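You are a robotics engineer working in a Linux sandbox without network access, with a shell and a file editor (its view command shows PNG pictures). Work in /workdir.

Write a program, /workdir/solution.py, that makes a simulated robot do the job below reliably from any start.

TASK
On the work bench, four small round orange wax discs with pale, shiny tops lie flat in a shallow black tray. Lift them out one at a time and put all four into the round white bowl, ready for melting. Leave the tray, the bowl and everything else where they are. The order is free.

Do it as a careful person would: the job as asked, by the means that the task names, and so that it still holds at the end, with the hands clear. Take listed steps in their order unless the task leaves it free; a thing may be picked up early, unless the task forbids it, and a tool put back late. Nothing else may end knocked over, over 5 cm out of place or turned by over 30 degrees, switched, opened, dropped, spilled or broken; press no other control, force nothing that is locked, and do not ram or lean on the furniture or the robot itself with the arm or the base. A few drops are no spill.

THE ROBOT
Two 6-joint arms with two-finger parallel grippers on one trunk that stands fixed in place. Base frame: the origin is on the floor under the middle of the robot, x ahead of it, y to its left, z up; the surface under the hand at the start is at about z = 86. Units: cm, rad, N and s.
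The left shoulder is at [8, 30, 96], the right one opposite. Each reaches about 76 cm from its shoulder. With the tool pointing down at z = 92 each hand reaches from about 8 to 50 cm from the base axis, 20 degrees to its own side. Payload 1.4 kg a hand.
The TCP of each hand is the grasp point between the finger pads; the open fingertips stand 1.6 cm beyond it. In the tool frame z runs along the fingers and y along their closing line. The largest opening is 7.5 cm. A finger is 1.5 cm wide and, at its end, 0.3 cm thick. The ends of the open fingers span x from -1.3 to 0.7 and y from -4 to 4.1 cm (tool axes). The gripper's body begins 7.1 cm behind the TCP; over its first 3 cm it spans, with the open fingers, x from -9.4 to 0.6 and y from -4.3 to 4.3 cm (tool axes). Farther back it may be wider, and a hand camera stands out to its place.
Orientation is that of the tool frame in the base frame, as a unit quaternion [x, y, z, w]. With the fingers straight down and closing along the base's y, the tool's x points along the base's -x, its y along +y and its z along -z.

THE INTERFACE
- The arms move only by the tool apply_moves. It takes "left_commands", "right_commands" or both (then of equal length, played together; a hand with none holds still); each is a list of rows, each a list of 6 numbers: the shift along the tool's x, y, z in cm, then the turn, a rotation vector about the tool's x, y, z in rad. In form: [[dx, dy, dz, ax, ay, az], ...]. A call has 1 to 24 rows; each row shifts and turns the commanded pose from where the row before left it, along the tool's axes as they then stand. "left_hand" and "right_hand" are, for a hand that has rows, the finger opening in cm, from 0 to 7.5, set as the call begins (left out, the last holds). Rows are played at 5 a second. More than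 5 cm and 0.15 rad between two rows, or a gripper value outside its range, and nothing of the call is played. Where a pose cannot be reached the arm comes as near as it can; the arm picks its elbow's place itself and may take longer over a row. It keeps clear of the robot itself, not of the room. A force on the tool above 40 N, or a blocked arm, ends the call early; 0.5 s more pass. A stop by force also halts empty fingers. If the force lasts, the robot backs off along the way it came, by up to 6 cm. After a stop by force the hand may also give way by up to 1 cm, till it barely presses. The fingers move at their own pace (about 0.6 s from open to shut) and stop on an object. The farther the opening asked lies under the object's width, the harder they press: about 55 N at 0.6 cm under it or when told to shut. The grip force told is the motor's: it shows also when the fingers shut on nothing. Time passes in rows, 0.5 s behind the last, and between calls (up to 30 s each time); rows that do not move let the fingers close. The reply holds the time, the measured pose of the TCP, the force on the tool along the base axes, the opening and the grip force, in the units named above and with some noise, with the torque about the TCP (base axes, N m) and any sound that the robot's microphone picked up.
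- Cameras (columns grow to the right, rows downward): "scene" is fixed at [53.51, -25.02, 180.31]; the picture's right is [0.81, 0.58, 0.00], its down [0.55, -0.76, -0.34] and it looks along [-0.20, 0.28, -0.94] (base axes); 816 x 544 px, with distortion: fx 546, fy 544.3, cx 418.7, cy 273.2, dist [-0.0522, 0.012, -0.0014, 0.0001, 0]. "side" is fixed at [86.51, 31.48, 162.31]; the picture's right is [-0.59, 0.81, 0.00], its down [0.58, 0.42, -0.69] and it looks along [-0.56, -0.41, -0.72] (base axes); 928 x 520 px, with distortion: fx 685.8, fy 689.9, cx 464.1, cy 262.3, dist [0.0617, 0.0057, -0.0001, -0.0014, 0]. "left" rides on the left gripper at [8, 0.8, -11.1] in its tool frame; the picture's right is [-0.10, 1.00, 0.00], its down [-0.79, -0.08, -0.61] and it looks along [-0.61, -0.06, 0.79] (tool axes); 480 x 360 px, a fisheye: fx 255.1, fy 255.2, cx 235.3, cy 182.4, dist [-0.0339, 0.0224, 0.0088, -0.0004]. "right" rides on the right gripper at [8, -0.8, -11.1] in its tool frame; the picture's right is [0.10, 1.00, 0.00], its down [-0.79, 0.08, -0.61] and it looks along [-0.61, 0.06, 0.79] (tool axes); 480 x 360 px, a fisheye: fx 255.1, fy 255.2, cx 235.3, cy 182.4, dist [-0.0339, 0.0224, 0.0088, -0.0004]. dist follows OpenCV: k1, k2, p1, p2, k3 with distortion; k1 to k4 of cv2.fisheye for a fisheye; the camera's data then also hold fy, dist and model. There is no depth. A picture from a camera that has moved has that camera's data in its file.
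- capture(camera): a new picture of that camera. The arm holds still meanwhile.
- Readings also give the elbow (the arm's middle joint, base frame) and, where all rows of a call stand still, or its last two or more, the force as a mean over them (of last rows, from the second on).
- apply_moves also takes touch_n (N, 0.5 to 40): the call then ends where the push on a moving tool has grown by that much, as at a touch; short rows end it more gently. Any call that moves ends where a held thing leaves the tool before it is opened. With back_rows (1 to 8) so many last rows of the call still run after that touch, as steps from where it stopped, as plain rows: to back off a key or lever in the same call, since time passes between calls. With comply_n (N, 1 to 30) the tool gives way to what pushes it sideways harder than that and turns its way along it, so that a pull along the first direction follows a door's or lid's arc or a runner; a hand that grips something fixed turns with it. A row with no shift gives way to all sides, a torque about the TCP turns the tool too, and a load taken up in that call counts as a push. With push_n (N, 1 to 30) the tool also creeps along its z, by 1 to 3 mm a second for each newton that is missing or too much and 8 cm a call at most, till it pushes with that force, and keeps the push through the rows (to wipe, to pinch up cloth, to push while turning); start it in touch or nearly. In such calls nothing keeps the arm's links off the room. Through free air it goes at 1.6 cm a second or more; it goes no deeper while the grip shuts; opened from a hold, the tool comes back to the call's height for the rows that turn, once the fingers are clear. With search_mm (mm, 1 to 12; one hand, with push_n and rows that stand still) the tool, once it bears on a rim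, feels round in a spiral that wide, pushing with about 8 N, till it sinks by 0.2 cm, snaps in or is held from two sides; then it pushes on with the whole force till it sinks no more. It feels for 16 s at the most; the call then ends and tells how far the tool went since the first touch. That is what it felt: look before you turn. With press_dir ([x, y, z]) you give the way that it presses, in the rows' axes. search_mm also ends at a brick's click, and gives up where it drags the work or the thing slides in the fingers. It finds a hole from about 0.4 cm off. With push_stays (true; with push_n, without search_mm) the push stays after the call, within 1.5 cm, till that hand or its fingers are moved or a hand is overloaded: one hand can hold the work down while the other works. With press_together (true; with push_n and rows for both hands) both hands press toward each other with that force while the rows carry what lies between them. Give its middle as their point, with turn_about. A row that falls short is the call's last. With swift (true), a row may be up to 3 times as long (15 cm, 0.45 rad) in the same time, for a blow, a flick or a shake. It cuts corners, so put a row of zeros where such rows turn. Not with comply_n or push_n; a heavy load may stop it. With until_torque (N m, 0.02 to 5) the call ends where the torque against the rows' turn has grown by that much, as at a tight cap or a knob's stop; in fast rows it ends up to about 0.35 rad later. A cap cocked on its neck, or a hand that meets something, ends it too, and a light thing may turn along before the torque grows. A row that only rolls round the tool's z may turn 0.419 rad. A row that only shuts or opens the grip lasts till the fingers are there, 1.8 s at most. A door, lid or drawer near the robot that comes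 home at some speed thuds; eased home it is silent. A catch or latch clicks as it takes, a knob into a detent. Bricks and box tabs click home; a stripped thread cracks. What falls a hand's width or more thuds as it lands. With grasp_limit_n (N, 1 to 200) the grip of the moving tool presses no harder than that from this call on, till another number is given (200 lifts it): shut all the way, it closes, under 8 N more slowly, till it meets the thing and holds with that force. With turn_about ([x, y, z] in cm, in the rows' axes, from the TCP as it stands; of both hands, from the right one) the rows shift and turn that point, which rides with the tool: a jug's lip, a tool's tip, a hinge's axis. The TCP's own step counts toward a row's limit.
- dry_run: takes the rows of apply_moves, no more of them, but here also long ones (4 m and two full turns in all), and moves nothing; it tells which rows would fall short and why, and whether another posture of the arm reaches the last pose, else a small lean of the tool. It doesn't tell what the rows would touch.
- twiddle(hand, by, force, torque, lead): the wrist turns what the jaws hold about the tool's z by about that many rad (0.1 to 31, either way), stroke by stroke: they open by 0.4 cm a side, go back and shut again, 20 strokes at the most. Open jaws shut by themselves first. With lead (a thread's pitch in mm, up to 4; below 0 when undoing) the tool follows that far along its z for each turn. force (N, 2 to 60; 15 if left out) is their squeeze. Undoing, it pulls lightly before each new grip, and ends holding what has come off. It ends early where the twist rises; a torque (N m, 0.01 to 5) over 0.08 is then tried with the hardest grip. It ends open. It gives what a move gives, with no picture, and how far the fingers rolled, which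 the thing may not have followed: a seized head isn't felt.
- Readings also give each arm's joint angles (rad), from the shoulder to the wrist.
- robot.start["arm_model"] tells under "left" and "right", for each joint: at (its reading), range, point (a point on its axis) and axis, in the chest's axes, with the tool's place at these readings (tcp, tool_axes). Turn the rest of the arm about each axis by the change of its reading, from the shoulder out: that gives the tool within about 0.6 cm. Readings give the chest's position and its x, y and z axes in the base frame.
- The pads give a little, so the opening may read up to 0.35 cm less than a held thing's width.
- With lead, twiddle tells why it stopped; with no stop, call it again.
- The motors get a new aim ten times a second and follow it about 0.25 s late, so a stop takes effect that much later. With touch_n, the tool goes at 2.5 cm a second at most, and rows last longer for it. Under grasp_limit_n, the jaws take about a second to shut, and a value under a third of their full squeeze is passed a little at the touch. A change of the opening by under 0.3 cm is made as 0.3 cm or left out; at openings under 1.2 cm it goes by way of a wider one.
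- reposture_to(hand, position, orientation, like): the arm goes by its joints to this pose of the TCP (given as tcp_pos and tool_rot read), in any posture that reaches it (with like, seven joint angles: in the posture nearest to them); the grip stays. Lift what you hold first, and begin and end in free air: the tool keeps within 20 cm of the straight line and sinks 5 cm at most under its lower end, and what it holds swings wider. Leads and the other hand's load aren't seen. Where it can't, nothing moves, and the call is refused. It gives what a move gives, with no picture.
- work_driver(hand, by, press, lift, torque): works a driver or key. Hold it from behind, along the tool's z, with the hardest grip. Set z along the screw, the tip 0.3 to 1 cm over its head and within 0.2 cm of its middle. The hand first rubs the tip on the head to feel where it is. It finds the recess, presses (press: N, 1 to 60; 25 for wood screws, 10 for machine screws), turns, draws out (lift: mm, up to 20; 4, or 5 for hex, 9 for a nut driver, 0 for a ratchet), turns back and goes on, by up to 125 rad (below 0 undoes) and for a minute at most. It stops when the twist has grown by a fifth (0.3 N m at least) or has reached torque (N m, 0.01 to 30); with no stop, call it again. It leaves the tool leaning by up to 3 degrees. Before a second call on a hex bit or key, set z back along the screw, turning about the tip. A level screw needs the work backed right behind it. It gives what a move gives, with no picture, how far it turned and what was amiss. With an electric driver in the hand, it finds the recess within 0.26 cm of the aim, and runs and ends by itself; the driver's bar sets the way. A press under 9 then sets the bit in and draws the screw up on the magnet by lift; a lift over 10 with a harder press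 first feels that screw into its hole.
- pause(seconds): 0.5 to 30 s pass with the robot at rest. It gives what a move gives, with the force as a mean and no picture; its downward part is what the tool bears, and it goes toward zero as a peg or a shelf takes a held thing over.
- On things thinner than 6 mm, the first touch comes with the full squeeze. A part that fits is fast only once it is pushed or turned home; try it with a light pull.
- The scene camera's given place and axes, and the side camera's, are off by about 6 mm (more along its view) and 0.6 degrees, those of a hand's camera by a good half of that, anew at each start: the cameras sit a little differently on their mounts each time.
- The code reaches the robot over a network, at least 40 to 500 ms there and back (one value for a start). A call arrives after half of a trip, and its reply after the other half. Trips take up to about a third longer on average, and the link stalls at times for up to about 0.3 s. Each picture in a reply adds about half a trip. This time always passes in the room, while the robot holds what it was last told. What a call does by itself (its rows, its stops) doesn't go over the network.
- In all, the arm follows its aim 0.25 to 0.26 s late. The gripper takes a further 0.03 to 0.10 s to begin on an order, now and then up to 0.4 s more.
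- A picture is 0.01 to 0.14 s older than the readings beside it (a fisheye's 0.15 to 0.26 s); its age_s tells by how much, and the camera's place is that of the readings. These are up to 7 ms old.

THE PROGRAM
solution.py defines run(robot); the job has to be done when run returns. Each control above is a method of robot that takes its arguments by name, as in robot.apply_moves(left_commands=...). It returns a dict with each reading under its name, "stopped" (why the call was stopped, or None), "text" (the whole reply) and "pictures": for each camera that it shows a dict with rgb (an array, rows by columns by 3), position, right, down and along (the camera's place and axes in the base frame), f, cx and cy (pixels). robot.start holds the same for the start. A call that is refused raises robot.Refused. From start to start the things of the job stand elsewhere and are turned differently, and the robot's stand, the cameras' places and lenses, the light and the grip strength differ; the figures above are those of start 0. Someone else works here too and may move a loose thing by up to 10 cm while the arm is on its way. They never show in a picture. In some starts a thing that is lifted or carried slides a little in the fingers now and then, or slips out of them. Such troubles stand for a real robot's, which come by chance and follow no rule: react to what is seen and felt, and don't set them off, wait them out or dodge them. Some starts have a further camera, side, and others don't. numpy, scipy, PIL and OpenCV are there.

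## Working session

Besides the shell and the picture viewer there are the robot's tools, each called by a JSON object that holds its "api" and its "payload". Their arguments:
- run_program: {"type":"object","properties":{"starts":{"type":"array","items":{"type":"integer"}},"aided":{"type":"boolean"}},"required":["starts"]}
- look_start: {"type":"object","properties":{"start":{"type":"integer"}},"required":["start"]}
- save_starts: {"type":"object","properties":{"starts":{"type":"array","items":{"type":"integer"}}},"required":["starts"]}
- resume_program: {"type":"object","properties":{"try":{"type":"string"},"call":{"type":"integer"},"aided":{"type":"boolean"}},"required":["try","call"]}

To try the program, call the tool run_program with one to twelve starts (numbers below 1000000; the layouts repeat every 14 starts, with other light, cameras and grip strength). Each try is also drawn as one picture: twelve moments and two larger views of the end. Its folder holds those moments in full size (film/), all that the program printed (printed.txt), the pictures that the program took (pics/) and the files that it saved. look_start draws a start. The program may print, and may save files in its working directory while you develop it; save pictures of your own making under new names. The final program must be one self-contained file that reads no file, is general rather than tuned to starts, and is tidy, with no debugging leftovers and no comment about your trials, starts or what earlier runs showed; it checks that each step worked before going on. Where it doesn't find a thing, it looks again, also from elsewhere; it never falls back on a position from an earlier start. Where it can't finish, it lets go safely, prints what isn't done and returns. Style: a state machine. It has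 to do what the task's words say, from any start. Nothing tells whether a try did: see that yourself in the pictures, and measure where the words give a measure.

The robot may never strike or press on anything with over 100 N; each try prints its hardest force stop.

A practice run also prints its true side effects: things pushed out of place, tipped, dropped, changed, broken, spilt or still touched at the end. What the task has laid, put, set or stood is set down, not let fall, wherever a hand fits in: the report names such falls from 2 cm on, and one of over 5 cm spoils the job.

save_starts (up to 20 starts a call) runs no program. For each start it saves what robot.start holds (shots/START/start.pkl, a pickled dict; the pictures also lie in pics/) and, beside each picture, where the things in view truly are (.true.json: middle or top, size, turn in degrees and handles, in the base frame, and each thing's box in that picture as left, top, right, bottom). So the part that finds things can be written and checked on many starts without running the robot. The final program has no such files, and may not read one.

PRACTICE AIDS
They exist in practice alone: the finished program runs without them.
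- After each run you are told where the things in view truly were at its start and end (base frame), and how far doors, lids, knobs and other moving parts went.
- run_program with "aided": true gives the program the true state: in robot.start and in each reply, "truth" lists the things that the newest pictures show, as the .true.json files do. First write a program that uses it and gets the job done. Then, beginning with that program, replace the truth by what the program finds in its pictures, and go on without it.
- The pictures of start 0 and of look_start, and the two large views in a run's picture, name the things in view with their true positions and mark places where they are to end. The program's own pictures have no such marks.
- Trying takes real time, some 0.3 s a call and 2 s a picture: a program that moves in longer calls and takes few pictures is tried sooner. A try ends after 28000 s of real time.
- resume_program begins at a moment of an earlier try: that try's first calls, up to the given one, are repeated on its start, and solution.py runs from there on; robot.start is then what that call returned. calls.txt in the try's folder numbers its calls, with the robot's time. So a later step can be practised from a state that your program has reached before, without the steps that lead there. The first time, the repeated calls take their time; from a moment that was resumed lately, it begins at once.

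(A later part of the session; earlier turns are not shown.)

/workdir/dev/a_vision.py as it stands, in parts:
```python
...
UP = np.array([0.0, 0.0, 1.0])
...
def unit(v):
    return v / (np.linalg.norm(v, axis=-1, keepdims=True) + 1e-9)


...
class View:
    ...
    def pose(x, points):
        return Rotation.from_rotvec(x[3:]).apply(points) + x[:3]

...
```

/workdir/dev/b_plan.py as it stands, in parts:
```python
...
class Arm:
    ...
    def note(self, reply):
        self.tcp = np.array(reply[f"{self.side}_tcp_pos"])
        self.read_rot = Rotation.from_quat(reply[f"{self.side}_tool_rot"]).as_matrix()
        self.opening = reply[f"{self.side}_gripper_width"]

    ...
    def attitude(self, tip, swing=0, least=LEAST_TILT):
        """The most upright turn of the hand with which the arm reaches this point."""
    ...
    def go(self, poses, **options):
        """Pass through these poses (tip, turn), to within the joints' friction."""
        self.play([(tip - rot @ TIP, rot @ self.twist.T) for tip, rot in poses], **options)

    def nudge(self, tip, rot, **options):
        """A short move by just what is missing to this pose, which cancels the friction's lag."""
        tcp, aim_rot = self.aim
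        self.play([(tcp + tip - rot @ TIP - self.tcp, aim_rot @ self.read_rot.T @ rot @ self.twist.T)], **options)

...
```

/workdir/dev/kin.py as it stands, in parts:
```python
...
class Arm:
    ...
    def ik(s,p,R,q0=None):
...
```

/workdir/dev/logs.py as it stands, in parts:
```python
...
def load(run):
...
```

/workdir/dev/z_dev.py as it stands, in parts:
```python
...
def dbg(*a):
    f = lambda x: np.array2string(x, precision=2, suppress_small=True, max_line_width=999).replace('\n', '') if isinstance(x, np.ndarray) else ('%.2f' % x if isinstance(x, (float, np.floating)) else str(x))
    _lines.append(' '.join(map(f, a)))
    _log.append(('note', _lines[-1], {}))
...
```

```bash
cd /workdir/runs; grep -v truth 007_start0/trace.txt | cut -c1-110
```

```text
== A no rest
mv r 2.10 tip [ 38.98 -30.03  99.43] lag [-0.18  0.01 -4.57] tilt 0.49 w 7.50 0.00 
mv r 4.50 tip [ 51.68 -15.06  99.94] lag [-0.33 -0.07 -4.06] tilt 28.30 w 7.50 0.00 
mv r 6.00 tip [ 51.88 -14.97  95.04] lag [-0.1   0.03 -4.95] tilt 27.45 w 7.50 0.10 
mv r 6.90 tip [ 51.91 -15.02  94.11] lag [-0.07 -0.02 -4.88] tilt 27.44 w 7.50 0.00 
mv r 7.80 tip [ 51.86 -15.05  93.  ] lag [-0.12 -0.05 -4.99] tilt 27.33 w 7.50 0.00 
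mv r 8.70 tip [ 51.93 -15.03  92.25] lag [-0.06 -0.03 -4.74] tilt 27.57 w 7.50 0.10 
mv r 9.70 tip [ 51.84 -15.02  91.99] lag [-0.14 -0.02 -4.75] tilt 27.46 w 7.50 0.10 
mv r 10.60 tip [ 51.83 -15.08  91.71] lag [-0.15 -0.08 -4.78] tilt 27.46 w 7.50 0.00 
mv r 11.50 tip [ 51.9  -15.03  91.61] lag [-0.09 -0.03 -4.63] tilt 27.57 w 7.50 0.10 
== B pauses
mv r 13.00 tip [ 51.86 -15.08 100.01] lag [-0.06 -0.06 -4.  ] tilt 28.40 w 7.50 0.00 
mv r 13.90 tip [ 51.86 -15.06 100.03] lag [-0.15 -0.07 -3.97] tilt 28.40 w 7.50 0.20 
mv r 15.40 tip [ 51.93 -15.02  95.03] lag [-0.04 -0.01 -4.96] tilt 27.08 w 7.50 0.10 
pause 0.50 lag [-0.04 -0.01 -4.95]
pause 1 lag [-0.05 -0.01 -4.95]
pause 3 lag [-0.06 -0.01 -4.95]
mv r 23.00 tip [ 51.88 -14.97  94.05] lag [-0.1   0.03 -4.94] tilt 27.19 w 7.50 0.10 
mv r 23.90 tip [ 51.88 -15.03  93.15] lag [-0.1  -0.03 -4.84] tilt 27.31 w 7.50 0.20 
mv r 24.80 tip [ 51.97 -15.05  92.32] lag [-0.01 -0.05 -4.67] tilt 27.46 w 7.50 0.10 
== C zero rows
mv r 26.30 tip [ 51.8  -15.09 100.03] lag [-0.2  -0.05 -3.98] tilt 28.40 w 7.50 0.00 
mv r 27.30 tip [ 51.79 -15.02 100.01] lag [-0.22 -0.03 -3.99] tilt 28.39 w 7.50 0.10 
mv r 28.80 tip [ 51.85 -14.97  95.07] lag [-0.13  0.03 -4.92] tilt 27.32 w 7.50 0.10 
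mv r 29.70 tip [ 51.86 -14.99  95.04] lag [-0.12  0.01 -4.95] tilt 27.32 w 7.50 0.00 
mv r 30.60 tip [ 51.85 -14.99  95.04] lag [-0.13  0.01 -4.95] tilt 27.32 w 7.50 0.00 
mv r 31.70 tip [ 51.85 -14.99  95.04] lag [-0.13  0.01 -4.95] tilt 27.32 w 7.50 0.10 
mv r 33.20 tip [ 51.85 -14.99  95.04] lag [-0.13  0.01 -4.95] tilt 27.32 w 7.50 0.00 
mv r 36.40 tip [ 51.84 -14.99  95.05] lag [-0.14  0.01 -4.94] tilt 27.32 w 7.50 0.00 
mv r 39.50 tip [ 51.83 -14.99  95.05] lag [-0.15  0.01 -4.94] tilt 27.32 w 7.50 0.10 
mv r 40.40 tip [ 51.79 -15.05  94.58] lag [-0.19 -0.05 -4.91] tilt 27.30 w 7.50 0.10 
mv r 41.30 tip [ 51.93 -15.03  94.29] lag [-0.06 -0.03 -4.7 ] tilt 27.57 w 7.50 0.00 
mv r 42.20 tip [ 51.87 -15.    93.78] lag [-0.11 -0.   -4.71] tilt 27.46 w 7.50 0.20 
== D rest 2
mv r 43.60 tip [ 51.68 -15.19  99.99] lag [-0.21 -0.19 -4.02] tilt 28.15 w 7.50 0.00 
mv r 44.50 tip [ 51.86 -15.07  99.91] lag [-0.15 -0.08 -4.09] tilt 28.39 w 7.50 0.10 
mv r 46.40 tip [ 51.84 -15.02  95.04] lag [-0.13 -0.01 -4.95] tilt 26.97 w 7.50 0.10 
mv r 47.70 tip [ 51.78 -15.03  94.1 ] lag [-0.2  -0.03 -4.89] tilt 27.19 w 7.50 0.30 
mv r 49.00 tip [ 51.82 -15.04  93.12] lag [-0.16 -0.04 -4.87] tilt 27.19 w 7.50 0.10 
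mv r 50.40 tip [ 51.85 -15.    92.28] lag [-0.13 -0.   -4.71] tilt 27.43 w 7.50 0.10 
== E capture
mv r 51.90 tip [ 51.63 -15.14 100.07] lag [-0.24 -0.15 -3.94] tilt 28.05 w 7.50 0.10 
mv r 52.80 tip [ 51.75 -15.08 100.09] lag [-0.26 -0.09 -3.91] tilt 28.28 w 7.50 0.10 
mv r 54.30 tip [ 51.91 -15.09  95.07] lag [-0.06 -0.08 -4.92] tilt 27.08 w 7.50 0.10 
mv r 55.60 tip [ 51.89 -15.06  94.17] lag [-0.09 -0.05 -4.82] tilt 27.18 w 7.50 0.00 
mv r 57.00 tip [ 52.   -15.09  93.4 ] lag [ 0.02 -0.09 -4.59] tilt 27.42 w 7.50 0.20 
mv r 58.30 tip [ 51.99 -14.99  92.38] lag [ 0.01  0.01 -4.61] tilt 27.46 w 7.50 0.00 
== F rest 12
mv r 59.80 tip [ 51.78 -15.15 100.13] lag [-0.24 -0.17 -3.88] tilt 28.39 w 7.50 0.00 
mv r 60.70 tip [ 51.81 -15.08 100.16] lag [-0.2  -0.08 -3.84] tilt 28.50 w 7.50 0.10 
mv r 64.60 tip [ 51.73 -15.09  95.17] lag [-0.24 -0.08 -4.82] tilt 27.07 w 7.50 0.20 
mv r 67.90 tip [ 51.7  -15.06  94.21] lag [-0.28 -0.06 -4.78] tilt 27.19 w 7.50 0.00 
mv r 71.30 tip [ 51.69 -15.05  93.25] lag [-0.29 -0.05 -4.74] tilt 27.19 w 7.50 0.00 
mv r 74.60 tip [ 51.79 -15.    92.46] lag [-0.2  -0.   -4.53] tilt 27.55 w 7.50 0.10 
mv r 77.90 tip [ 51.78 -15.09  92.22] lag [-0.2  -0.09 -4.52] tilt 27.42 w 7.50 0.00 
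mv r 81.20 tip [ 51.74 -15.09  91.95] lag [-0.25 -0.09 -4.54] tilt 27.55 w 7.50 0.00 
mv r 84.50 tip [ 51.85 -15.06  91.89] lag [-0.14 -0.06 -4.35] tilt 27.67 w 7.50 0.10 
mv r 85.90 tip [ 51.61 -15.23  90.83] lag [-0.23 -0.16 -4.77] tilt 27.30 w 7.50 0.10 
mv r 88.80 tip [ 29.97 -40.    93.23] lag [-0.02  0.   -4.37] tilt 15.17 w 7.50 0.10 
== A no rest
mv l 90.90 tip [40.35 29.61 99.45] lag [ 0.92 -0.09 -4.52] tilt 3.47 w 7.50 0.10 
mv l 93.60 tip [49.72  3.15 99.84] lag [-0.27  0.16 -4.16] tilt 34.03 w 7.50 0.00 
mv l 95.10 tip [49.95  3.11 94.96] lag [-0.03  0.1  -5.03] tilt 33.25 w 7.50 0.10 
mv l 96.00 tip [49.85  3.11 93.9 ] lag [-0.12  0.1  -5.09] tilt 33.13 w 7.50 0.00 
mv l 97.00 tip [49.9   3.04 93.04] lag [-0.08  0.04 -4.95] tilt 33.41 w 7.50 0.00 
mv l 97.90 tip [50.15  2.89 92.61] lag [ 0.15 -0.1  -4.39] tilt 34.28 w 7.50 0.00 
mv l 98.80 tip [50.14  2.87 92.58] lag [ 0.13 -0.12 -4.17] tilt 34.36 w 7.50 0.00 
mv l 99.70 tip [50.29  2.83 92.49] lag [ 0.28 -0.15 -4.01] tilt 34.77 w 7.50 0.10 
mv l 100.60 tip [50.43  2.72 92.39] lag [ 0.4  -0.26 -3.87] tilt 35.33 w 7.50 0.00 
== B pauses
mv l 102.20 tip [ 50.38   2.88 100.01] lag [-0.07  0.17 -3.99] tilt 36.12 w 7.50 0.00 
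mv l 103.20 tip [50.    3.11 99.86] lag [-0.02  0.12 -4.14] tilt 34.86 w 7.50 0.00 
mv l 104.70 tip [50.04  3.05 95.31] lag [ 0.06  0.04 -4.68] tilt 33.37 w 7.50 0.10 
pause 0.50 lag [ 0.03  0.   -4.7 ]
pause 1 lag [ 0.03  0.   -4.7 ]
pause 3 lag [ 0.02  0.   -4.7 ]
mv l 112.30 tip [50.09  2.92 94.32] lag [ 0.1  -0.09 -4.68] tilt 33.61 w 7.50 0.20 
mv l 113.20 tip [50.02  3.05 93.04] lag [ 0.04  0.04 -4.95] tilt 33.37 w 7.50 0.10 
mv l 114.10 tip [50.23  2.83 92.57] lag [ 0.23 -0.17 -4.43] tilt 34.20 w 7.50 0.10 
== C zero rows
mv l 115.60 tip [50.2   2.9  99.89] lag [-0.05  0.08 -4.11] tilt 34.82 w 7.50 0.00 
mv l 116.60 tip [50.15  3.   99.81] lag [ 0.14  0.01 -4.19] tilt 34.48 w 7.50 0.10 
mv l 118.30 tip [49.92  3.14 94.93] lag [-0.06  0.13 -5.06] tilt 33.23 w 7.50 0.20 
mv l 119.30 tip [49.87  3.09 94.88] lag [-0.11  0.08 -5.11] tilt 33.22 w 7.50 0.00 
mv l 120.20 tip [49.87  3.09 94.88] lag [-0.11  0.08 -5.11] tilt 33.22 w 7.50 0.00 
mv l 121.30 tip [49.86  3.09 94.88] lag [-0.12  0.08 -5.11] tilt 33.22 w 7.50 0.10 
mv l 122.80 tip [49.86  3.09 94.88] lag [-0.12  0.08 -5.11] tilt 33.22 w 7.50 0.20 
mv l 125.90 tip [49.85  3.1  94.89] lag [-0.13  0.09 -5.1 ] tilt 33.22 w 7.50 0.00 
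mv l 129.10 tip [49.85  3.1  94.89] lag [-0.13  0.09 -5.1 ] tilt 33.22 w 7.50 0.10 
mv l 130.00 tip [49.88  3.07 94.56] lag [-0.1   0.06 -4.93] tilt 33.22 w 7.50 0.00 
mv l 130.90 tip [49.94  2.98 94.18] lag [-0.04 -0.03 -4.81] tilt 33.33 w 7.50 0.00 
mv l 131.80 tip [49.94  3.07 93.65] lag [-0.04  0.06 -4.84] tilt 33.34 w 7.50 0.10 
== D rest 2
mv l 133.20 tip [ 49.84   3.19 100.28] lag [-0.14  0.14 -3.73] tilt 34.69 w 7.50 0.00 
mv l 134.10 tip [49.93  3.12 99.98] lag [-0.09  0.13 -4.02] tilt 34.69 w 7.50 0.10 
mv l 136.00 tip [49.94  3.05 95.03] lag [-0.04  0.04 -4.96] tilt 33.33 w 7.50 0.10 
mv l 137.30 tip [49.97  3.04 94.02] lag [-0.01  0.03 -4.97] tilt 33.43 w 7.50 0.00 
mv l 138.60 tip [49.95  3.04 93.09] lag [-0.03  0.03 -4.9 ] tilt 33.43 w 7.50 0.10 
mv l 139.90 tip [50.04  3.   92.58] lag [ 0.04  0.   -4.42] tilt 34.17 w 7.50 0.00 
== E capture
mv l 141.50 tip [50.02  3.02 99.94] lag [-0.05  0.03 -4.07] tilt 35.04 w 7.50 0.10 
mv l 142.40 tip [49.98  3.07 99.96] lag [-0.04  0.08 -4.04] tilt 34.93 w 7.50 0.10 
mv l 143.90 tip [49.89  3.04 94.89] lag [-0.09  0.02 -5.1 ] tilt 33.19 w 7.50 0.00 
mv l 145.20 tip [49.89  3.07 93.93] lag [-0.09  0.05 -5.06] tilt 33.19 w 7.50 0.10 
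mv l 146.40 tip [49.85  3.14 93.03] lag [-0.13  0.12 -4.96] tilt 33.30 w 7.50 0.10 
mv l 147.60 tip [50.08  2.96 92.51] lag [ 0.08 -0.04 -4.49] tilt 33.96 w 7.50 0.00 
== F rest 12
mv l 149.10 tip [ 50.01   3.02 100.  ] lag [-0.1   0.07 -4.01] tilt 35.04 w 7.50 0.00 
mv l 150.10 tip [ 50.     3.06 100.02] lag [-0.03  0.07 -3.99] tilt 35.04 w 7.50 0.10 
mv l 154.00 tip [49.96  3.09 94.97] lag [-0.02  0.07 -5.02] tilt 33.30 w 7.50 0.00 
mv l 157.30 tip [49.93  3.07 93.92] lag [-0.05  0.05 -5.07] tilt 33.30 w 7.50 0.10 
mv l 160.60 tip [49.93  3.08 92.98] lag [-0.05  0.06 -5.01] tilt 33.30 w 7.50 0.20 
mv l 163.90 tip [50.13  2.89 92.55] lag [ 0.13 -0.11 -4.45] tilt 34.16 w 7.50 0.00 
mv l 167.20 tip [50.07  2.93 92.59] lag [ 0.06 -0.07 -4.16] tilt 34.41 w 7.50 0.20 
mv l 170.60 tip [50.21  2.91 92.5 ] lag [ 0.19 -0.08 -4.  ] tilt 34.68 w 7.50 0.00 
mv l 173.90 tip [50.35  2.79 92.42] lag [ 0.32 -0.2  -3.84] tilt 35.17 w 7.50 0.10 
mv l 175.00 tip [50.89  2.5  91.95] lag [ 0.5  -0.26 -3.66] tilt 36.88 w 7.50 0.20 
mv l 178.80 tip [30.06 39.88 92.64] lag [ 0.08 -0.1  -4.96] tilt 14.56 w 7.50 0.10 
```

View /workdir/runs/007_start0/film.png

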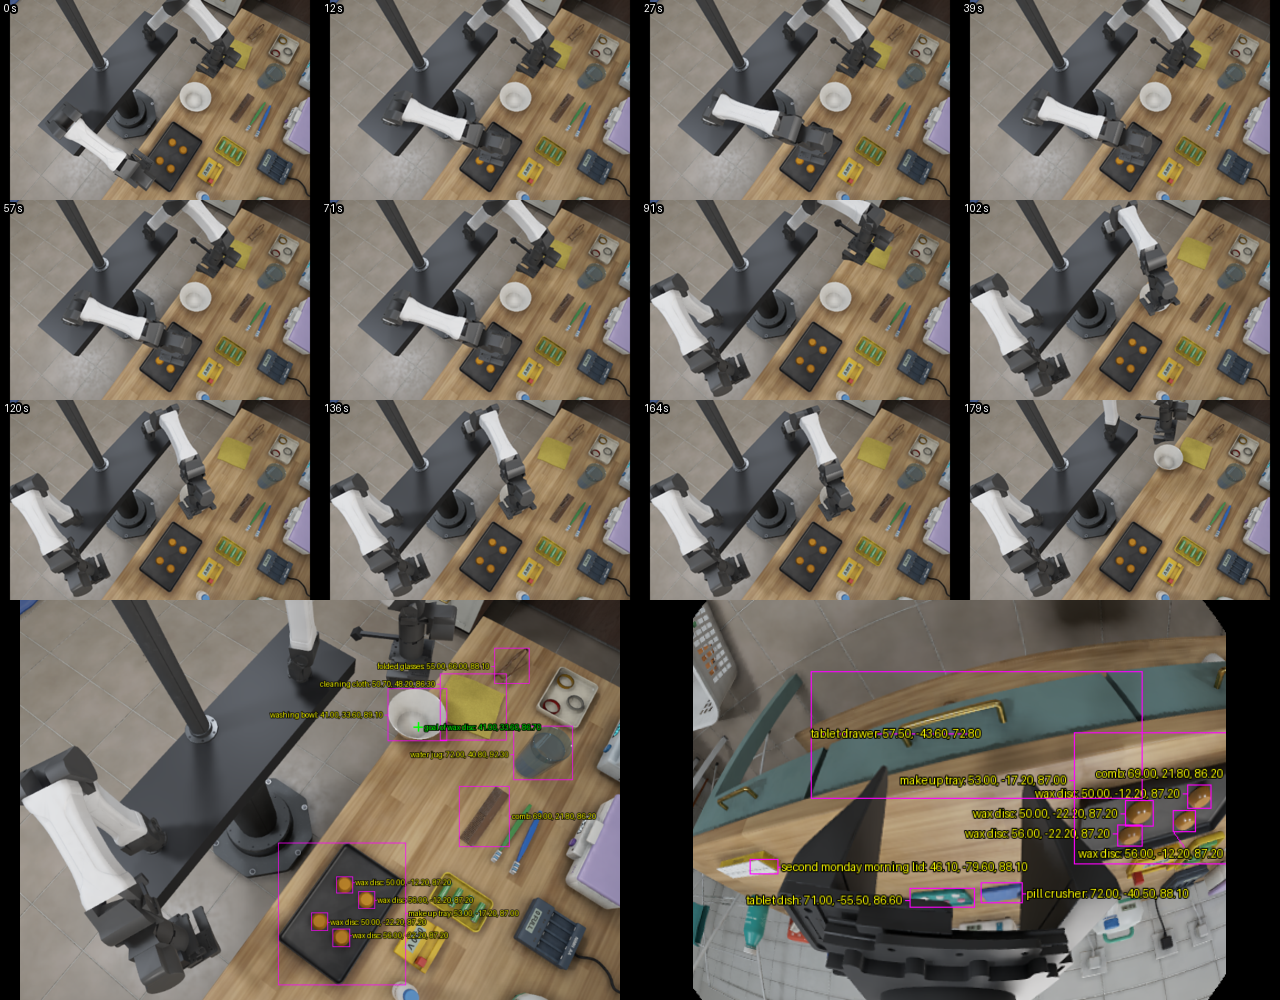

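```bash
cd /workdir/dev; cat > t_grips.py <<'E'
import sys,re
for r in sys.argv[1:]:
    L=[l.rstrip() for l in open(f'../runs/{r}/trace.txt') if 'truth' not in l]
    print(r)
    for i,l in enumerate(L):
        if l=='STATE grip':
            j=i
            while not L[j].startswith('down') and not (j>i and L[j].startswith('STATE')): j+=1
            if not L[j].startswith('down'): continue
            f=lambda s,k:[float(x) for x in re.search(k+r' \[([^\]]*)\]',s).group(1).split()]
            lags=[f(x,'lag')[2] for x in L[i-1:j] if x.startswith('mv')]
            c=L[j+1]; b=L[j-1]
            nxt=[x for x in L[j+2:j+14] if x.startswith('mv')]
            k=next((n for n,x in enumerate(L[j+2:]) if x=='STATE withdraw'),0)
            lost=[x for x in L[j+1:j+2+k] if 'held thing' in x]
            ws=[re.search(r' w (\S+)',x).group(1) for x in L[j+1:j+2+k] if x.startswith('mv')]
            print(c[3],'tilt',re.search(r'tilt (\S+)',b).group(1),L[j],'lags',lags,'close d',[round(p-q,2) for p,q in zip(f(c,'tip'),f(b,'tip'))],'w',' '.join(ws[:4]),'LOST' if lost else '')
E
python3 t_grips.py 006_start0 006_start12 006_start15
```

```text
006_start0
l tilt 38.50 down [-0.06 -0.15  0.2 ] lags [-0.73, -0.76, -0.5, -0.85] close d [0.05, -0.01, 0.13] w 3.61 3.61 3.61 3.61 
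r tilt 21.27 down [0.05 0.02 0.03] lags [-0.69, -0.62, -0.45, -0.22, -0.75] close d [0.0, 0.04, 0.04] w 3.67 3.67 0.44 LOST
r tilt 17.43 down [ 0.1  -0.01 -0.02] lags [-0.66, -0.59, -0.38, -0.73] close d [0.01, 0.08, 0.64] w 3.48 
r tilt 18.70 down [ 0.11  0.1  -0.08] lags [-0.38, -0.38, -0.23, -0.2, 0.07, -0.38] close d [0.0, 0.0, 0.02] w 3.69 3.69 3.69 3.69 
l tilt 31.73 down [ 0.08 -0.12  0.57] lags [-0.81, -0.96, -0.76, -0.59] close d [0.13, -0.23, 0.58] w 0.00 
r tilt 14.33 down [-0.04 -0.06  0.49] lags [-0.51, -0.27, -0.02, -0.61] close d [0.21, 0.07, 0.65] w 2.70 
r tilt 14.62 down [0.06 0.   0.04] lags [-0.47, -0.43, -0.36, -0.12, -0.5] close d [-0.01, 0.0, 0.01] w 3.67 3.67 3.67 3.67 
l tilt 32.15 down [-0.03  0.04  0.23] lags [-1.18, -0.94, -0.8, -0.62, -1.2] close d [-0.07, -0.1, 0.02] w 3.65 3.65 3.65 1.94 LOST
r tilt 8.63 down [-0.02  0.07  0.45] lags [-0.17, 0.06, 0.24, -0.28] close d [0.03, 0.06, 0.56] w 2.79 
r tilt 8.73 down [ 0.15  0.04 -0.03] lags [-0.32, -0.28, -0.27, -0.04, -0.46] close d [-0.12, 0.0, 0.17] w 3.64 3.46 3.46 3.46 
l tilt 32.27 down [ 0.02 -0.09  0.17] lags [-0.79, -0.56, -0.96] close d [0.01, 0.1, 0.1] w 3.67 2.52 LOST
l tilt 32.97 down [-0.09  0.03  0.1 ] lags [0.03, 0.27, -0.11] close d [-0.12, 0.02, 0.1] w 3.64 3.64 3.64 3.64 
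r tilt 15.71 down [0.14 0.04 0.02] lags [-0.61, -0.48, -0.48, -0.25, -0.62] close d [-0.01, 0.03, 0.04] w 3.65 3.65 3.65 3.65 
l tilt 31.29 down [ 0.01 -0.    0.13] lags [-0.1, 0.03, 0.22, -0.2] close d [0.02, -0.01, 0.02] w 3.68 3.68 3.68 3.68 
006_start12
r tilt 25.16 down [ 0.03  0.01 -0.04] lags [-0.88, -0.57, -0.57, -0.33, -0.71] close d [0.35, 0.3, 1.15] w 1.32 LOST
r tilt 30.35 down [ 0.11 -0.09 -0.04] lags [-0.78, -0.64, -0.54, -0.32, -0.9] close d [0.3, 0.01, 0.75] w 0.00 LOST
r tilt 35.80 down [ 0.11 -0.06 -0.02] lags [-0.36, -0.13, -0.49] close d [-0.04, -0.1, 0.01] w 3.66 3.66 3.66 3.66 
l tilt 11.90 down [-0.03  0.04  0.12] lags [-0.9, -0.68, -1.13] close d [0.22, -0.19, 0.79] w 2.97 
l tilt 11.94 down [-0.05 -0.07 -0.  ] lags [0.05, 0.29, 0.08, 0.02, -0.05, 0.18, -0.19] close d [0.02, -0.07, 0.18] w 3.57 3.57 3.57 3.57 
r tilt 21.43 down [ 0.11  0.16 -0.03] lags [-0.48, -0.42, -0.34, -0.18, 0.04, -0.52] close d [0.03, -0.11, 0.0] w 3.66 3.66 3.66 3.66 
l tilt 31.18 down [-0.19 -0.12 -0.  ] lags [-1.05, -0.71, -0.77, -0.59, -0.85] close d [0.05, -0.23, 0.65] w 0.90 LOST
r tilt 31.29 down [ 0.05 -0.05 -0.01] lags [-0.63, -0.44, -0.43, -0.25, -0.6] close d [0.14, 0.08, 0.27] w 3.51 3.51 3.51 3.51 LOST
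l tilt 35.33 down [-0.08 -0.05 -0.06] lags [-1.09, -0.97, -0.8, -0.53, -1.26] close d [0.36, -0.14, 1.27] w 0.00 LOST
r tilt 32.26 down [ 0.02 -0.05  0.03] lags [-1.07, -0.83, -0.81, -0.56, -0.93] close d [-0.09, 0.02, 0.06] w 3.66 3.66 3.66 3.66 
l tilt 32.55 down [ 0.06 -0.08 -0.03] lags [-0.55, -0.52, -0.5, -0.27, -0.61] close d [-0.06, 0.02, 0.38] w 3.69 3.69 3.69 3.69 
r tilt 39.28 down [0.06 0.06 0.38] lags [-0.66, -0.49, -0.32, -0.13, -0.87] close d [0.17, 0.13, 0.82] w 0.00 LOST
r tilt 48.12 down [ 0.06 -0.31  0.6 ] lags [0.02, -0.53, -0.43, -0.22, 0.01, -0.39] close d [0.11, 0.12, 1.09] w 0.00 LOST
r tilt 52.43 down [-0.25 -0.1   0.09] lags [-6.58, -6.34, -6.74] close d [0.07, -0.43, 0.09] w 0.42 LOST
r tilt 63.27 down [1.07 0.6  1.57] lags [2.04, 2.26, 2.45, 1.91] close d [-0.05, -0.35, 0.38] w 0.06 
r tilt 46.26 down [ 0.11 -0.17  1.61] lags [-0.53, -0.34, -0.06, -0.55] close d [0.01, 0.02, 0.18] w 0.00 
r tilt 45.95 down [-0.14 -0.3   0.29] lags [-0.29, -0.26, -0.02, 0.24, -0.4] close d [0.1, 0.15, 0.3] w 1.35 LOST
r tilt 34.12 down [0.23 0.15 0.  ] lags [-0.58, -0.41, -0.36, -0.28, -0.12, 0.11, -0.46] close d [-0.19, -0.11, -0.05] w 3.66 3.66 3.66 3.66 
l tilt 14.52 down [-0.01 -0.2   0.82] lags [0.3, 0.52, 0.71, 0.36] close d [0.08, 0.0, 0.11] w 2.94 
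l tilt 14.39 down [-0.11 -0.06  0.  ] lags [-0.68, -0.52, -0.29, -0.81] close d [0.17, -0.16, 0.82] w 3.00 
l tilt 14.94 down [ 0.09 -0.15 -0.09] lags [0.28, 0.53, 0.61, 0.59, 0.8, 0.45] close d [0.0, -0.03, 0.02] w 3.69 3.69 3.69 3.69 
r tilt 48.97 down [-0.47 -0.2   0.39] lags [0.44, 0.67, 0.92, 0.29] close d [-0.02, -0.02, -0.03] w 3.66 3.66 3.66 3.66 
l tilt 12.84 down [-0.09 -0.1  -0.03] lags [0.61, 0.59, 0.77, 0.41] close d [0.07, -0.07, -0.06] w 3.69 3.69 3.69 3.69 
006_start15
r tilt 12.87 down [ 0.23  0.09 -0.13] lags [-0.2, -0.1, 0.15, 0.08, 0.18, 0.39, -0.03] close d [-0.07, -0.06, -0.02] w 3.67 3.67 3.67 3.67 
l tilt 29.35 down [-0.12 -0.08  0.12] lags [-0.92, -0.69, -0.54, -0.46, -0.26, -0.95] close d [0.09, -0.19, 1.17] w 0.00 LOST
r tilt 12.25 down [ 0.23  0.08 -0.08] lags [0.49, 0.69, 0.74, 0.85, 1.08, 0.64] close d [-0.02, 0.06, -0.03] w 3.67 3.67 3.67 3.67 
l tilt 30.32 down [-0.08  0.05  0.03] lags [-3.51, -3.47, -3.24, -3.61] close d [0.17, -0.29, 0.68] w 2.16 LOST
r tilt 17.05 down [0.02 0.08 0.47] lags [-0.1, -0.28, -0.06, 0.17, -0.39] close d [-0.05, -0.1, 0.07] w 3.65 3.65 3.65 3.65 
l tilt 30.26 down [0.03 0.   0.07] lags [-0.81, -0.76, -0.63, -0.38, -0.87] close d [-0.07, -0.07, 0.12] w 3.67 3.67 3.67 3.67 
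r tilt 24.63 down [ 0.18  0.04 -0.02] lags [-1.1, -0.83, -0.76, -0.65, -0.41, -0.87] close d [-0.01, 0.0, 0.01] w 3.67 3.67 3.67 3.67 
l tilt 30.46 down [-0.11  0.06  0.08] lags [-0.79, -0.73, -0.5, -0.83] close d [-0.06, -0.06, 0.65] w 0.00 
r tilt 15.79 down [-0.   -0.05 -0.07] lags [-0.93, -0.77, -0.69, -0.57, -0.35, -1.03] close d [0.04, -0.11, 0.03] w 3.67 3.67 3.67 3.67 
l tilt 30.48 down [-0.06 -0.03  0.09] lags [-0.8, -0.78, -0.55, -0.87] close d [0.26, -0.41, 1.15] w 0.00 LOST
r tilt 16.87 down [-0.05 -0.06 -0.08] lags [-0.24, -0.27, -0.06, -0.4] close d [0.23, -0.03, 0.62] w 3.02 
r tilt 18.16 down [ 0.03  0.04 -0.08] lags [-0.12, -0.17, 0.05, -0.32] close d [0.05, 0.02, 0.71] w 3.02 
r tilt 17.62 down [ 0.2  -0.17 -0.07] lags [-0.16, 0.03, 0.04, 0.13, 0.37, -0.06] close d [-0.01, -0.07, -0.01] w 3.70 3.70 3.70 3.70 
l tilt 31.00 down [ 0.14 -0.15  0.98] lags [-0.87, -0.59, -0.44, -0.25, -0.13] close d [0.12, -0.19, 0.67] w 0.78 LOST
l tilt 30.17 down [-0.16  0.04  0.08] lags [-0.94, -0.72, -1.08] close d [0.03, -0.1, 0.78] w 0.03 
r tilt 16.65 down [-0.02  0.15 -0.11] lags [-0.66, -0.46, -0.32, -0.37, -0.14, -0.5] close d [0.25, 0.08, 0.94] w 2.75 
r tilt 17.92 down [0.17 0.21 0.52] lags [-0.32, -0.2, 0.06, -0.45] close d [-0.1, 0.16, 0.8] w 1.54 LOST
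r tilt 10.84 down [-0.22 -0.05  0.01] lags [-0.17, 0.04, -0.27] close d [0.13, -0.06, 0.04] w 3.67 3.67 3.67 3.67 
l tilt 31.52 down [0.04 0.05 0.06] lags [-0.99, -0.91, -0.69, -1.12] close d [-0.14, 0.02, 0.05] w 3.67 3.67 3.67 3.67 
l tilt 42.39 down [ 0.3  -0.26  0.37] lags [0.09, 0.37, 0.37, 0.51, 0.77, 0.25] close d [-0.01, 0.04, -0.06] w 3.59 3.59 3.38 3.38 
r tilt 18.11 down [-0.02 -0.08 -0.09] lags [-0.57, -0.47, -0.45, -0.25, -0.57] close d [0.11, 0.0, 0.42] w 3.51 3.51 3.51 3.51 
l tilt 31.89 down [-0.03 -0.2   0.04] lags [-1.13, -0.87, -0.85, -0.65, -0.98] close d [0.01, -0.05, 0.22] w 3.62 3.62 3.62 3.62 
```

```bash
cd /workdir/dev; cat > t_joint.py <<'E'
import pickle,sys,numpy as np
from scipy.spatial.transform import Rotation as Rot
from kin import Arm
np.set_printoptions(precision=2,suppress=True,linewidth=220,sign=' ',floatmode='fixed')
def series(run,side):
    L=pickle.load(open(f'../runs/{run}/log.pkl','rb')); st=[r for n,k,r in L if n=='start'][0]
    A=Arm(st,side); pose=lambda r:(np.array(r[side+'_tcp_pos']),Rot.from_quat(r[side+'_tool_rot']).as_matrix())
    p,R=pose(st); q0=np.array(st[side+'_joint angles']); state=''
    for n,kw,r in L:
        if n=='note' and kw.startswith('STATE'): state=kw[6:]
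        if n!='apply_moves' or side+'_commands' not in kw: continue
        for row in kw[side+'_commands']:
            p=p+R@row[:3]; R=R@Rot.from_rotvec(row[3:]).as_matrix()
        q=np.array(r[side+'_joint angles']); pm,Rm=pose(r)
        if r['stopped']: p,R=pm,Rm
        qm,_=A.ik(pm,Rm,q); qc,e=A.ik(p,R,q)
        yield state,r['clock'],np.degrees(q)[A.free],np.degrees(q-q0)[A.free],np.degrees(qc-qm)[A.free],e,pm-p,r[side+'_wrist_force'],np.degrees(qm-q)[A.free]
        q0=q
if __name__=='__main__':
    for k,(s,t,q,dq,lag,e,l,F,mis) in enumerate(series(sys.argv[1],sys.argv[2])):
        if int(sys.argv[3])<=k<int(sys.argv[4]): print('%-9s %5.1f'%(s[:9],t),'q',q[1:4].round(0).astype(int),'dq',dq[:5],'lag',lag,'e%.1f'%e,'lz %.2f'%l[2])
E
python3 t_joint.py 006_start0 right 0 62
```

```text
prepare     7.0 q [ 25  77  78] dq [  0.00  -1.49 -16.16  18.56   0.06] lag [ 0.12 -1.15  0.09 -0.00  0.23  0.42] e0.0 lz -0.61
prepare     9.1 q [ -6 106  65] dq [-22.52 -31.00  29.28 -13.58   0.40] lag [ 0.03 -0.62  0.62 -0.31 -0.21  0.13] e0.0 lz 0.02
approach   55.5 q [ 49  37  70] dq [ 42.69  55.00 -69.79   4.87  -0.06] lag [ 0.10  1.32 -2.29  1.56 -0.17 -0.27] e0.0 lz 0.12
approach   57.6 q [ 55  35  70] dq [ 0.00  5.67 -1.83  0.80  0.00] lag [ 0.10  1.49 -1.33  0.73 -0.03 -0.21] e0.0 lz 0.69
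approach   60.1 q [ 55  44  61] dq [ 0.29 -0.06  9.63 -9.40  1.26] lag [ 0.18 -0.79  1.35 -1.25  0.34 -0.33] e0.0 lz -0.11
approach   61.8 q [ 53  50  56] dq [ 0.23 -1.60  5.21 -4.58  0.69] lag [ 0.20 -1.22  0.79 -0.70  0.43 -0.37] e0.0 lz -0.73
approach   63.3 q [ 53  50  56] dq [ 0.29 -0.40  0.29 -0.17  0.80] lag [ 0.15 -1.21  0.86 -0.74  0.28 -0.35] e0.0 lz -0.69
grip       64.2 q [ 53  50  56] dq [ 0.00 -0.11  0.52 -0.63  0.00] lag [ 0.14 -1.43  1.42 -1.08  0.27 -0.36] e0.0 lz -0.62
grip       65.1 q [ 52  51  55] dq [ 0.00 -0.11  0.46 -0.40  0.00] lag [ 0.13 -1.15  1.28 -1.11  0.25 -0.36] e0.0 lz -0.45
grip       66.0 q [ 52  51  55] dq [ 0.00 -0.17  0.40 -0.29  0.00] lag [ 0.12 -1.00  1.50 -1.37  0.22 -0.37] e0.0 lz -0.22
grip       67.0 q [ 52  51  55] dq [ 0.00  0.00 -0.06  0.11  0.00] lag [ 0.12 -0.99  0.27 -0.16  0.22 -0.37] e0.0 lz -0.75
grip       71.3 q [ 52  51  55] dq [ 0.11  0.00  0.00  0.00  0.11] lag [ 0.07 -1.04  0.46 -0.30  0.23 -0.30] e0.0 lz -0.71
lay_at_re  73.0 q [ 54  38  66] dq [  0.00   1.38 -12.83  11.17  -0.17] lag [-0.02  0.74 -0.71  0.23  0.07 -0.00] e0.0 lz 0.31
lay_at_re  75.7 q [ 45  56  62] dq [ 4.30 -8.71 17.13 -4.07 -3.72] lag [ 0.00  0.00  0.00  0.00  0.00  0.00] e0.0 lz 0.00
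withdraw   77.6 q [ 45  56  62] dq [-0.11  0.00  0.00  0.00  0.00] lag [ 0.11  0.01 -0.06  0.04  0.14  0.05] e0.0 lz -0.02
withdraw   79.6 q [ 50  33  80] dq [  0.00   5.10 -22.75  17.30   3.09] lag [ 0.16  0.44 -0.01 -0.07  0.44  0.51] e0.0 lz 0.34
withdraw   82.7 q [ -6 107  64] dq [-46.18 -55.98  74.31 -15.93   0.69] lag [ 0.10 -0.62  0.09  0.80 -0.20 -0.14] e0.0 lz -0.19
approach   87.0 q [ 49  36  74] dq [ 44.46  54.49 -70.70  10.83   0.00] lag [ 0.01  0.99 -1.35  0.84 -0.16 -0.46] e0.0 lz 0.23
approach   89.1 q [ 57  31  78] dq [-0.06  8.14 -5.50  3.09 -0.17] lag [-0.05  1.32 -1.30  0.66 -0.18 -0.24] e0.0 lz 0.54
approach   91.6 q [ 54  44  66] dq [ -0.11  -2.41  13.29 -11.80   0.11] lag [-0.22 -0.88  1.26 -1.02 -0.02 -0.29] e0.0 lz -0.19
approach   93.3 q [ 53  49  62] dq [-0.40 -1.32  4.53 -3.84 -0.34] lag [-0.28 -1.30  1.12 -0.83 -0.33 -0.41] e0.0 lz -0.61
approach   94.8 q [ 53  49  62] dq [-0.23  0.00  0.00  0.00 -0.57] lag [-0.28 -1.61  1.56 -1.10 -0.23 -0.25] e0.0 lz -0.66
grip       95.7 q [ 53  50  61] dq [-0.06 -0.29  1.09 -0.86  0.00] lag [-0.17 -1.23  1.00 -0.67 -0.14 -0.26] e0.0 lz -0.59
grip       96.6 q [ 53  50  61] dq [ 0.00 -0.11  0.29 -0.52  0.00] lag [-0.23 -1.02  1.05 -0.60 -0.21 -0.20] e0.0 lz -0.38
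grip       97.5 q [ 52  50  61] dq [ 0.00 -0.11  0.11  0.00  0.00] lag [-0.19 -0.89  0.03  0.30 -0.20 -0.16] e0.0 lz -0.73
grip      102.3 q [ 52  51  60] dq [ 0.00 -0.86  0.40 -0.11 -0.40] lag [-0.17  0.00 -0.22  0.31  0.19  0.07] e0.0 lz -0.09
withdraw  104.1 q [ 52  50  60] dq [ 0.00  0.00 -0.11  0.00  0.00] lag [-0.16  0.05 -0.31  0.35  0.19  0.08] e0.0 lz -0.09
withdraw  106.4 q [ 50  35  74] dq [  0.17  -1.20 -15.58  13.12   0.29] lag [-0.03 -0.49 -0.26  0.29  0.32  0.23] e0.0 lz -0.53
withdraw  109.5 q [ -5 106  64] dq [-43.77 -55.81  71.39  -9.11   0.63] lag [-0.16 -0.61  0.29  0.61 -0.18 -0.21] e0.0 lz -0.10
approach  113.7 q [ 49  35  75] dq [ 44.06  54.49 -71.16  10.60  -0.23] lag [ 0.36  0.56 -0.11 -0.00  0.05  0.19] e0.0 lz 0.42
approach  115.8 q [ 57  30  77] dq [ 0.00  8.08 -4.70  2.29 -0.11] lag [ 0.22  1.09 -1.17  0.76  0.06  0.14] e0.0 lz 0.41
approach  118.3 q [ 54  46  64] dq [  0.23  -3.67  15.87 -13.29   0.23] lag [ 0.24 -1.15  0.86 -0.64  0.45  0.30] e0.0 lz -0.60
approach  120.0 q [ 52  50  61] dq [ 0.00 -1.60  3.61 -2.98  0.00] lag [ 0.11 -0.94  0.39 -0.41  0.36  0.38] e0.0 lz -0.63
approach  121.7 q [ 52  50  60] dq [-0.23  0.00  0.29 -0.74 -0.11] lag [ 0.02 -0.66  0.41 -0.26  0.17  0.44] e0.0 lz -0.38
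grip      122.6 q [ 52  51  60] dq [ 0.11  0.00  0.52 -0.46  0.00] lag [ 0.03 -0.46  0.03  0.07  0.26  0.46] e0.0 lz -0.38
grip      123.5 q [ 52  51  59] dq [-0.11 -0.11  0.29 -0.40  0.00] lag [ 0.12 -0.48  0.40 -0.16  0.27  0.55] e0.0 lz -0.23
grip      124.4 q [ 52  52  59] dq [ 0.00  0.00  0.63 -0.63  0.00] lag [ 0.06 -0.52  0.54 -0.27  0.25  0.50] e0.0 lz -0.20
grip      125.3 q [ 52  52  58] dq [ 0.00 -0.29  0.69 -0.46  0.00] lag [ 0.10 -0.33  0.79 -0.60  0.24  0.54] e0.0 lz 0.07
grip      126.3 q [ 52  52  58] dq [ 0.11  0.00 -0.11  0.06  0.00] lag [ 0.00 -0.36 -0.16  0.27  0.24  0.44] e0.0 lz -0.38
grip      130.6 q [ 52  52  58] dq [-0.11  0.00  0.00  0.00  0.00] lag [ 0.05 -0.33 -0.19  0.28  0.32  0.25] e0.0 lz -0.36
lay_at_re 132.4 q [ 53  40  69] dq [ -0.06   1.09 -12.32  10.71   0.00] lag [ 0.07  0.67 -0.52  0.41 -0.09  0.09] e0.0 lz 0.34
lay_at_re 134.7 q [ 50  47  70] dq [ 3.67 -3.09  7.45  1.32 -7.10] lag [ 0.20 -0.79 -0.10  0.65 -0.19 -0.14] e0.0 lz -0.67
lay_at_re 136.5 q [ 49  55  64] dq [ 0.00 -0.92  7.28 -6.13  0.00] lag [ 0.22 -0.75  0.21 -0.04 -0.19 -0.10] e0.0 lz -0.51
lay_at_re 137.8 q [ 49  56  63] dq [ 0.29  0.00  1.20 -1.20  0.00] lag [ 0.14 -1.50  1.61 -1.27 -0.37  0.17] e0.0 lz -0.49
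lay_at_re 138.7 q [ 48  57  62] dq [ 0.00 -0.17  0.92 -0.69  0.00] lag [ 0.14 -1.29  1.21 -1.08 -0.37  0.17] e0.0 lz -0.50
lay_at_re 139.6 q [ 48  57  62] dq [ 0.00  0.00  0.29 -0.52  0.00] lag [ 0.12 -1.23  1.27 -1.09 -0.37  0.14] e0.0 lz -0.42
lay_at_re 140.5 q [ 47  59  61] dq [-0.06 -0.92  1.60 -1.26 -0.17] lag [ 0.23 -0.44  0.39 -0.43 -0.10  0.25] e0.0 lz -0.18
lay_at_re 141.4 q [ 48  58  61] dq [ 0.00  0.11 -0.29  0.57  0.00] lag [ 0.20 -0.59 -0.22 -0.02 -0.12  0.19] e0.0 lz -0.58
withdraw  143.2 q [ 48  58  61] dq [ 0.00  0.00  0.00  0.00  0.00] lag [ 0.17 -0.60 -0.18 -0.04 -0.24  0.18] e0.0 lz -0.57
withdraw  145.9 q [ 48  38  77] dq [ -0.23   0.52 -20.05  15.81   6.99] lag [ 0.03  0.38 -1.73  1.27  0.32  0.76] e0.0 lz -0.44
withdraw  149.0 q [ -5 106  65] dq [-47.78 -53.34  67.61 -12.32   0.40] lag [-0.13 -0.62  0.53  0.49 -0.07 -0.30] e0.0 lz -0.00
approach  183.8 q [ 49  34  80] dq [ 46.01  54.43 -71.51  14.84   0.11] lag [-0.01  1.01 -1.06  0.69 -0.22 -0.24] e0.0 lz 0.36
approach  185.9 q [ 55  34  79] dq [ 0.11  5.56  0.11 -0.63 -0.23] lag [-0.05  0.62  0.01 -0.06 -0.19 -0.05] e0.0 lz 0.51
approach  188.4 q [ 54  45  69] dq [ -0.23  -1.09  11.00 -10.37   0.23] lag [-0.07 -0.90  0.76 -0.57  0.03 -0.15] e0.0 lz -0.40
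approach  190.1 q [ 51  52  63] dq [-0.11 -2.81  6.53 -5.21  0.06] lag [-0.15 -0.92  0.10 -0.06  0.33  0.08] e0.0 lz -0.71
approach  191.6 q [ 51  52  64] dq [-0.06  0.11 -0.34  0.40  0.23] lag [-0.24 -0.22 -0.71  0.39  0.09  0.19] e0.0 lz -0.51
grip      192.5 q [ 51  52  64] dq [ 0.00  0.00  0.11 -0.11  0.00] lag [-0.30 -0.11 -0.37  0.05  0.07  0.24] e0.0 lz -0.27
grip      193.4 q [ 51  52  63] dq [ 0.00 -0.11  0.00 -0.52  0.00] lag [-0.24 -0.25  0.42 -0.13  0.08  0.20] e0.0 lz -0.02
grip      194.4 q [ 51  52  64] dq [ 0.00  0.11 -0.17  0.74  0.00] lag [-0.21 -0.16 -1.07  0.69  0.10  0.22] e0.0 lz -0.61
grip      199.3 q [ 51  50  65] dq [-0.11 -0.11 -1.43  0.86  0.00] lag [-0.18 -0.25  0.54 -0.36  0.12  0.25] e0.0 lz 0.04
withdraw  201.0 q [ 51  50  65] dq [ 0.00  0.00  0.00  0.00  0.00] lag [-0.18 -0.25  0.54 -0.36  0.12  0.25] e0.0 lz 0.04
withdraw  203.5 q [ 51  33  78] dq [  0.00   0.40 -16.79  13.52  -0.11] lag [-0.03 -1.69  1.39 -0.70 -0.01  0.34] e0.0 lz -0.78
```

```bash
cd /workdir/dev; cat > x_lag.py <<'E'


def run(robot):
    arm = Arm(robot, 'right')
    r = robot.apply_moves(right_commands=[[0, 0, -2, 0, 0, 0]] * 8)
    print(r['text'][:900]); print(r.keys(), r['stopped'])
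    r = robot.apply_moves(right_commands=[[0, 0, 1, 0, 0, 0]] * 3)
    print(r['right_tcp_pos'], r['text'][:200])
    arm.note(r); arm.aim = arm.tcp, arm.read_rot
    def glide(tip, rate):
        d = tip - arm.tip
        radial = unit((tip - arm.pivot) * [1, 1, 0])
        a = np.radians(d @ radial / 0.42 + rate * d[2])
        arm.nudge(tip, Rotation.from_rotvec(np.cross(radial, UP) * a).as_matrix() @ arm.rot, pace=0.7)
        dbg('   miss', arm.tip - tip)
    for p in ([56., -18, 100.], [48., -20, 100.]):
      for rate in (0.45, 0.7):
        p = np.array(p)
        h = np.array([36., -35, 99.])
        arm.go([(h, arm.attitude(h))], pace=3.5, rest=0)
        dbg('==', p, rate)
        arm.go([(p, arm.attitude(p))], pace=3.5, rest=0)
        glide(p - [0, 0, 4.5], rate)
        glide(p - [-0.8, .3, 7], rate)
        glide(p - [-0.6, .2, 8.3], rate)
        for k in range(4): glide(arm.tip - 0.25 * UP, rate)
        glide(p - [-0.6, .2, 4], rate)
        arm.go([(p, arm.attitude(p))], pace=1.5, rest=0)
E
cat a_vision.py b_plan.py x_lag.py z_dev.py > ../solution.py
```

```text
(no output)
```

{"api": "run_program", "payload": {"starts": [0], "aided": true}}

```text
start 0: the program ran to its end; ended at 77 s after 46 calls; force stops 0; side effects: none; picture: runs/008_start0/film.png
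truly, at the start (base frame, cm): wax disc middle [50.0, -22.2, 87.2], turned 90.0 degrees; washing bowl middle [47.1, 11.2, 89.1], turned -47.0 degrees; wax disc middle [50.0, -12.2, 87.2], turned 90.0 degrees; wax disc middle [56.0, -22.2, 87.2], turned 90.0 degrees; wax disc middle [56.0, -12.2, 87.2], turned 90.0 degrees; makeup tray middle [53.0, -17.2, 87.0], turned 90.0 degrees; cleaning cloth middle [50.7, 48.2, 86.3], its own corners [[60.0, 41.6, 86.3], [57.2, 57.1, 86.3], [41.7, 54.6, 86.3], [44.5, 39.1, 86.4]], 100% lying open; tablet drawer middle [57.5, -43.6, 72.8], slid to 0.0 (shut 0.0, open 33.0); comb middle [69.0, 21.8, 86.2], turned -94.0 degrees; battery drawer middle [57.5, 51.2, 72.8], slid to 0.0 (shut 0.0, open 33.0); pill crusher lever middle [72.0, -36.7, 95.6], turned to -75.0 degrees (shut -75.0, open 0.0); pill crusher middle [72.0, -40.5, 88.1], turned 0.0 degrees; saline bottle middle [73.0, -24.0, 91.4], turned -90.0 degrees; water jug middle [72.0, 40.8, 92.3], turned 90.0 degrees; saline bottle cap middle [73.0, -24.0, 96.3], turned -90.0 degrees; dental drawer middle [57.5, 3.5, 72.8], slid to 0.0 (shut 0.0, open 33.0)
truly, at the end (base frame, cm): wax disc middle [50.0, -22.2, 87.2], turned 90.0 degrees; washing bowl middle [47.1, 11.2, 89.1], turned -47.0 degrees; wax disc middle [50.0, -12.2, 87.2], turned 90.0 degrees; wax disc middle [56.0, -22.2, 87.2], turned 90.0 degrees; wax disc middle [56.0, -12.2, 87.2], turned 90.0 degrees; makeup tray middle [53.0, -17.2, 87.0], turned 90.0 degrees; cleaning cloth middle [50.7, 48.2, 86.3], its own corners [[60.0, 41.6, 86.3], [57.2, 57.1, 86.3], [41.7, 54.6, 86.3], [44.5, 39.1, 86.4]], 100% lying open; saline bottle cap middle [73.0, -24.0, 96.3], turned -90.0 degrees; saline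 bottle middle [73.0, -24.0, 91.4], turned -90.0 degrees; battery tester slider middle [72.7, -16.7, 88.9], slid to -0.0 (shut 0.0, open 1.4); battery tester middle [71.0, -13.2, 87.5], turned -90.0 degrees; pill crusher lever middle [72.0, -36.7, 95.6], turned to -75.0 degrees (shut -75.0, open 0.0); comb middle [69.0, 21.8, 86.2], turned -94.0 degrees; battery drawer middle [57.5, 51.2, 72.8], slid to 0.0 (shut 0.0, open 33.0); rechargeable battery middle [69.7, -0.2, 87.1], turned -90.0 degrees; water jug middle [72.0, 40.8, 92.3], turned 90.0 degrees
truly, parts that move: tablet drawer slides from 0 (shut) to 330 (open) mm: 0 at the start, 0 to 0 on the way, 0 at the end; battery drawer slides from 0 (shut) to 330 (open) mm: 0 at the start, 0 to 0 on the way, 0 at the end; pill crusher lever turns from -75 (shut) to 0 (open) degrees: -75 at the start, -75 to -75 on the way, -75 at the end; dental drawer slides from 0 (shut) to 330 (open) mm: 0 at the start, 0 to 0 on the way, 0 at the end; battery tester slider slides from 0 (shut) to 14 (open) mm: -0 at the start, -0 to -0 on the way, -0 at the end
clock: 2.2
left_tcp_pos: [39.93, 29.67, 88.57]
left_tool_rot: [0.006, 1.0, -0.003, 0.004]
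left_wrist_force: [0.1, 0.0, -0.6]
left_torque: [-0.02, 0.01, -0.03]
left_gripper_width: 7.5
left_grasp_force: 0.0
left_joint angles: [0.007, 0.466, 0.0, 1.623, 1.044, 1.564, -0.005]
left_elbow: [19.91, 29.91, 119.6]
right_tcp_pos: [39.51, -30.08, 100.96]
right_tool_rot: [-0.001, 1.0, 0.002, 0.001]
right_wrist_force: [-3.2, 0.0, -2.5]
right_torque: [0.0, -0.04, 0.04]
right_gripper_width: 7.5
right_grasp_force: 0.0
right_joint angles: [-0.003, 0.436, 0.0, 1.173, 1.531, 1.566, -0.007]
right_elbow: [19.08, -30.1, 119.9]
right hand out of reach, approached as far as the arm can: row 7 (row 7: joint 4 at its end (1 is at the shoulder); short by 1.3 cm and 0.0 rad)
right joints allow a turn about the tool's z of: [2.094, -2.094]
chest position: [-0.01, -0.0, 96.0]
chest axes: [[1.0, 0.0, 0.0], [0.0, 1.0, 
dict_keys(['stopped', 'text', 'clock', 'left_tcp_pos', 'left_tool_rot', 'left_wrist_force', 'left_torque', 'left_gripper_width', 'left_grasp_force', 'left_joint angles', 'left_elbow', 'right_tcp_pos', 'right_tool_rot', 'right_wrist_force', 'right_torque', 'right_gripper_width', 'right_grasp_force', 'right_joint angles', 'right_elbow', 'right hand out of reach, approached as far as the arm can', "right joints allow a turn about the tool's z of", 'chest position', 'chest axes', 'pictures']) None
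[39.63, -30.14, 97.97] clock: 3.5
left_tcp_pos: [39.93, 29.68, 88.57]
left_tool_rot: [0.006, 1.0, -0.003, 0.004]
left_wrist_force: [-0.9, -0.5, -0.9]
left_torque: [0.01, 0.01, 0.02]
left_gripper_width: 7.5
left_grasp_force:
```

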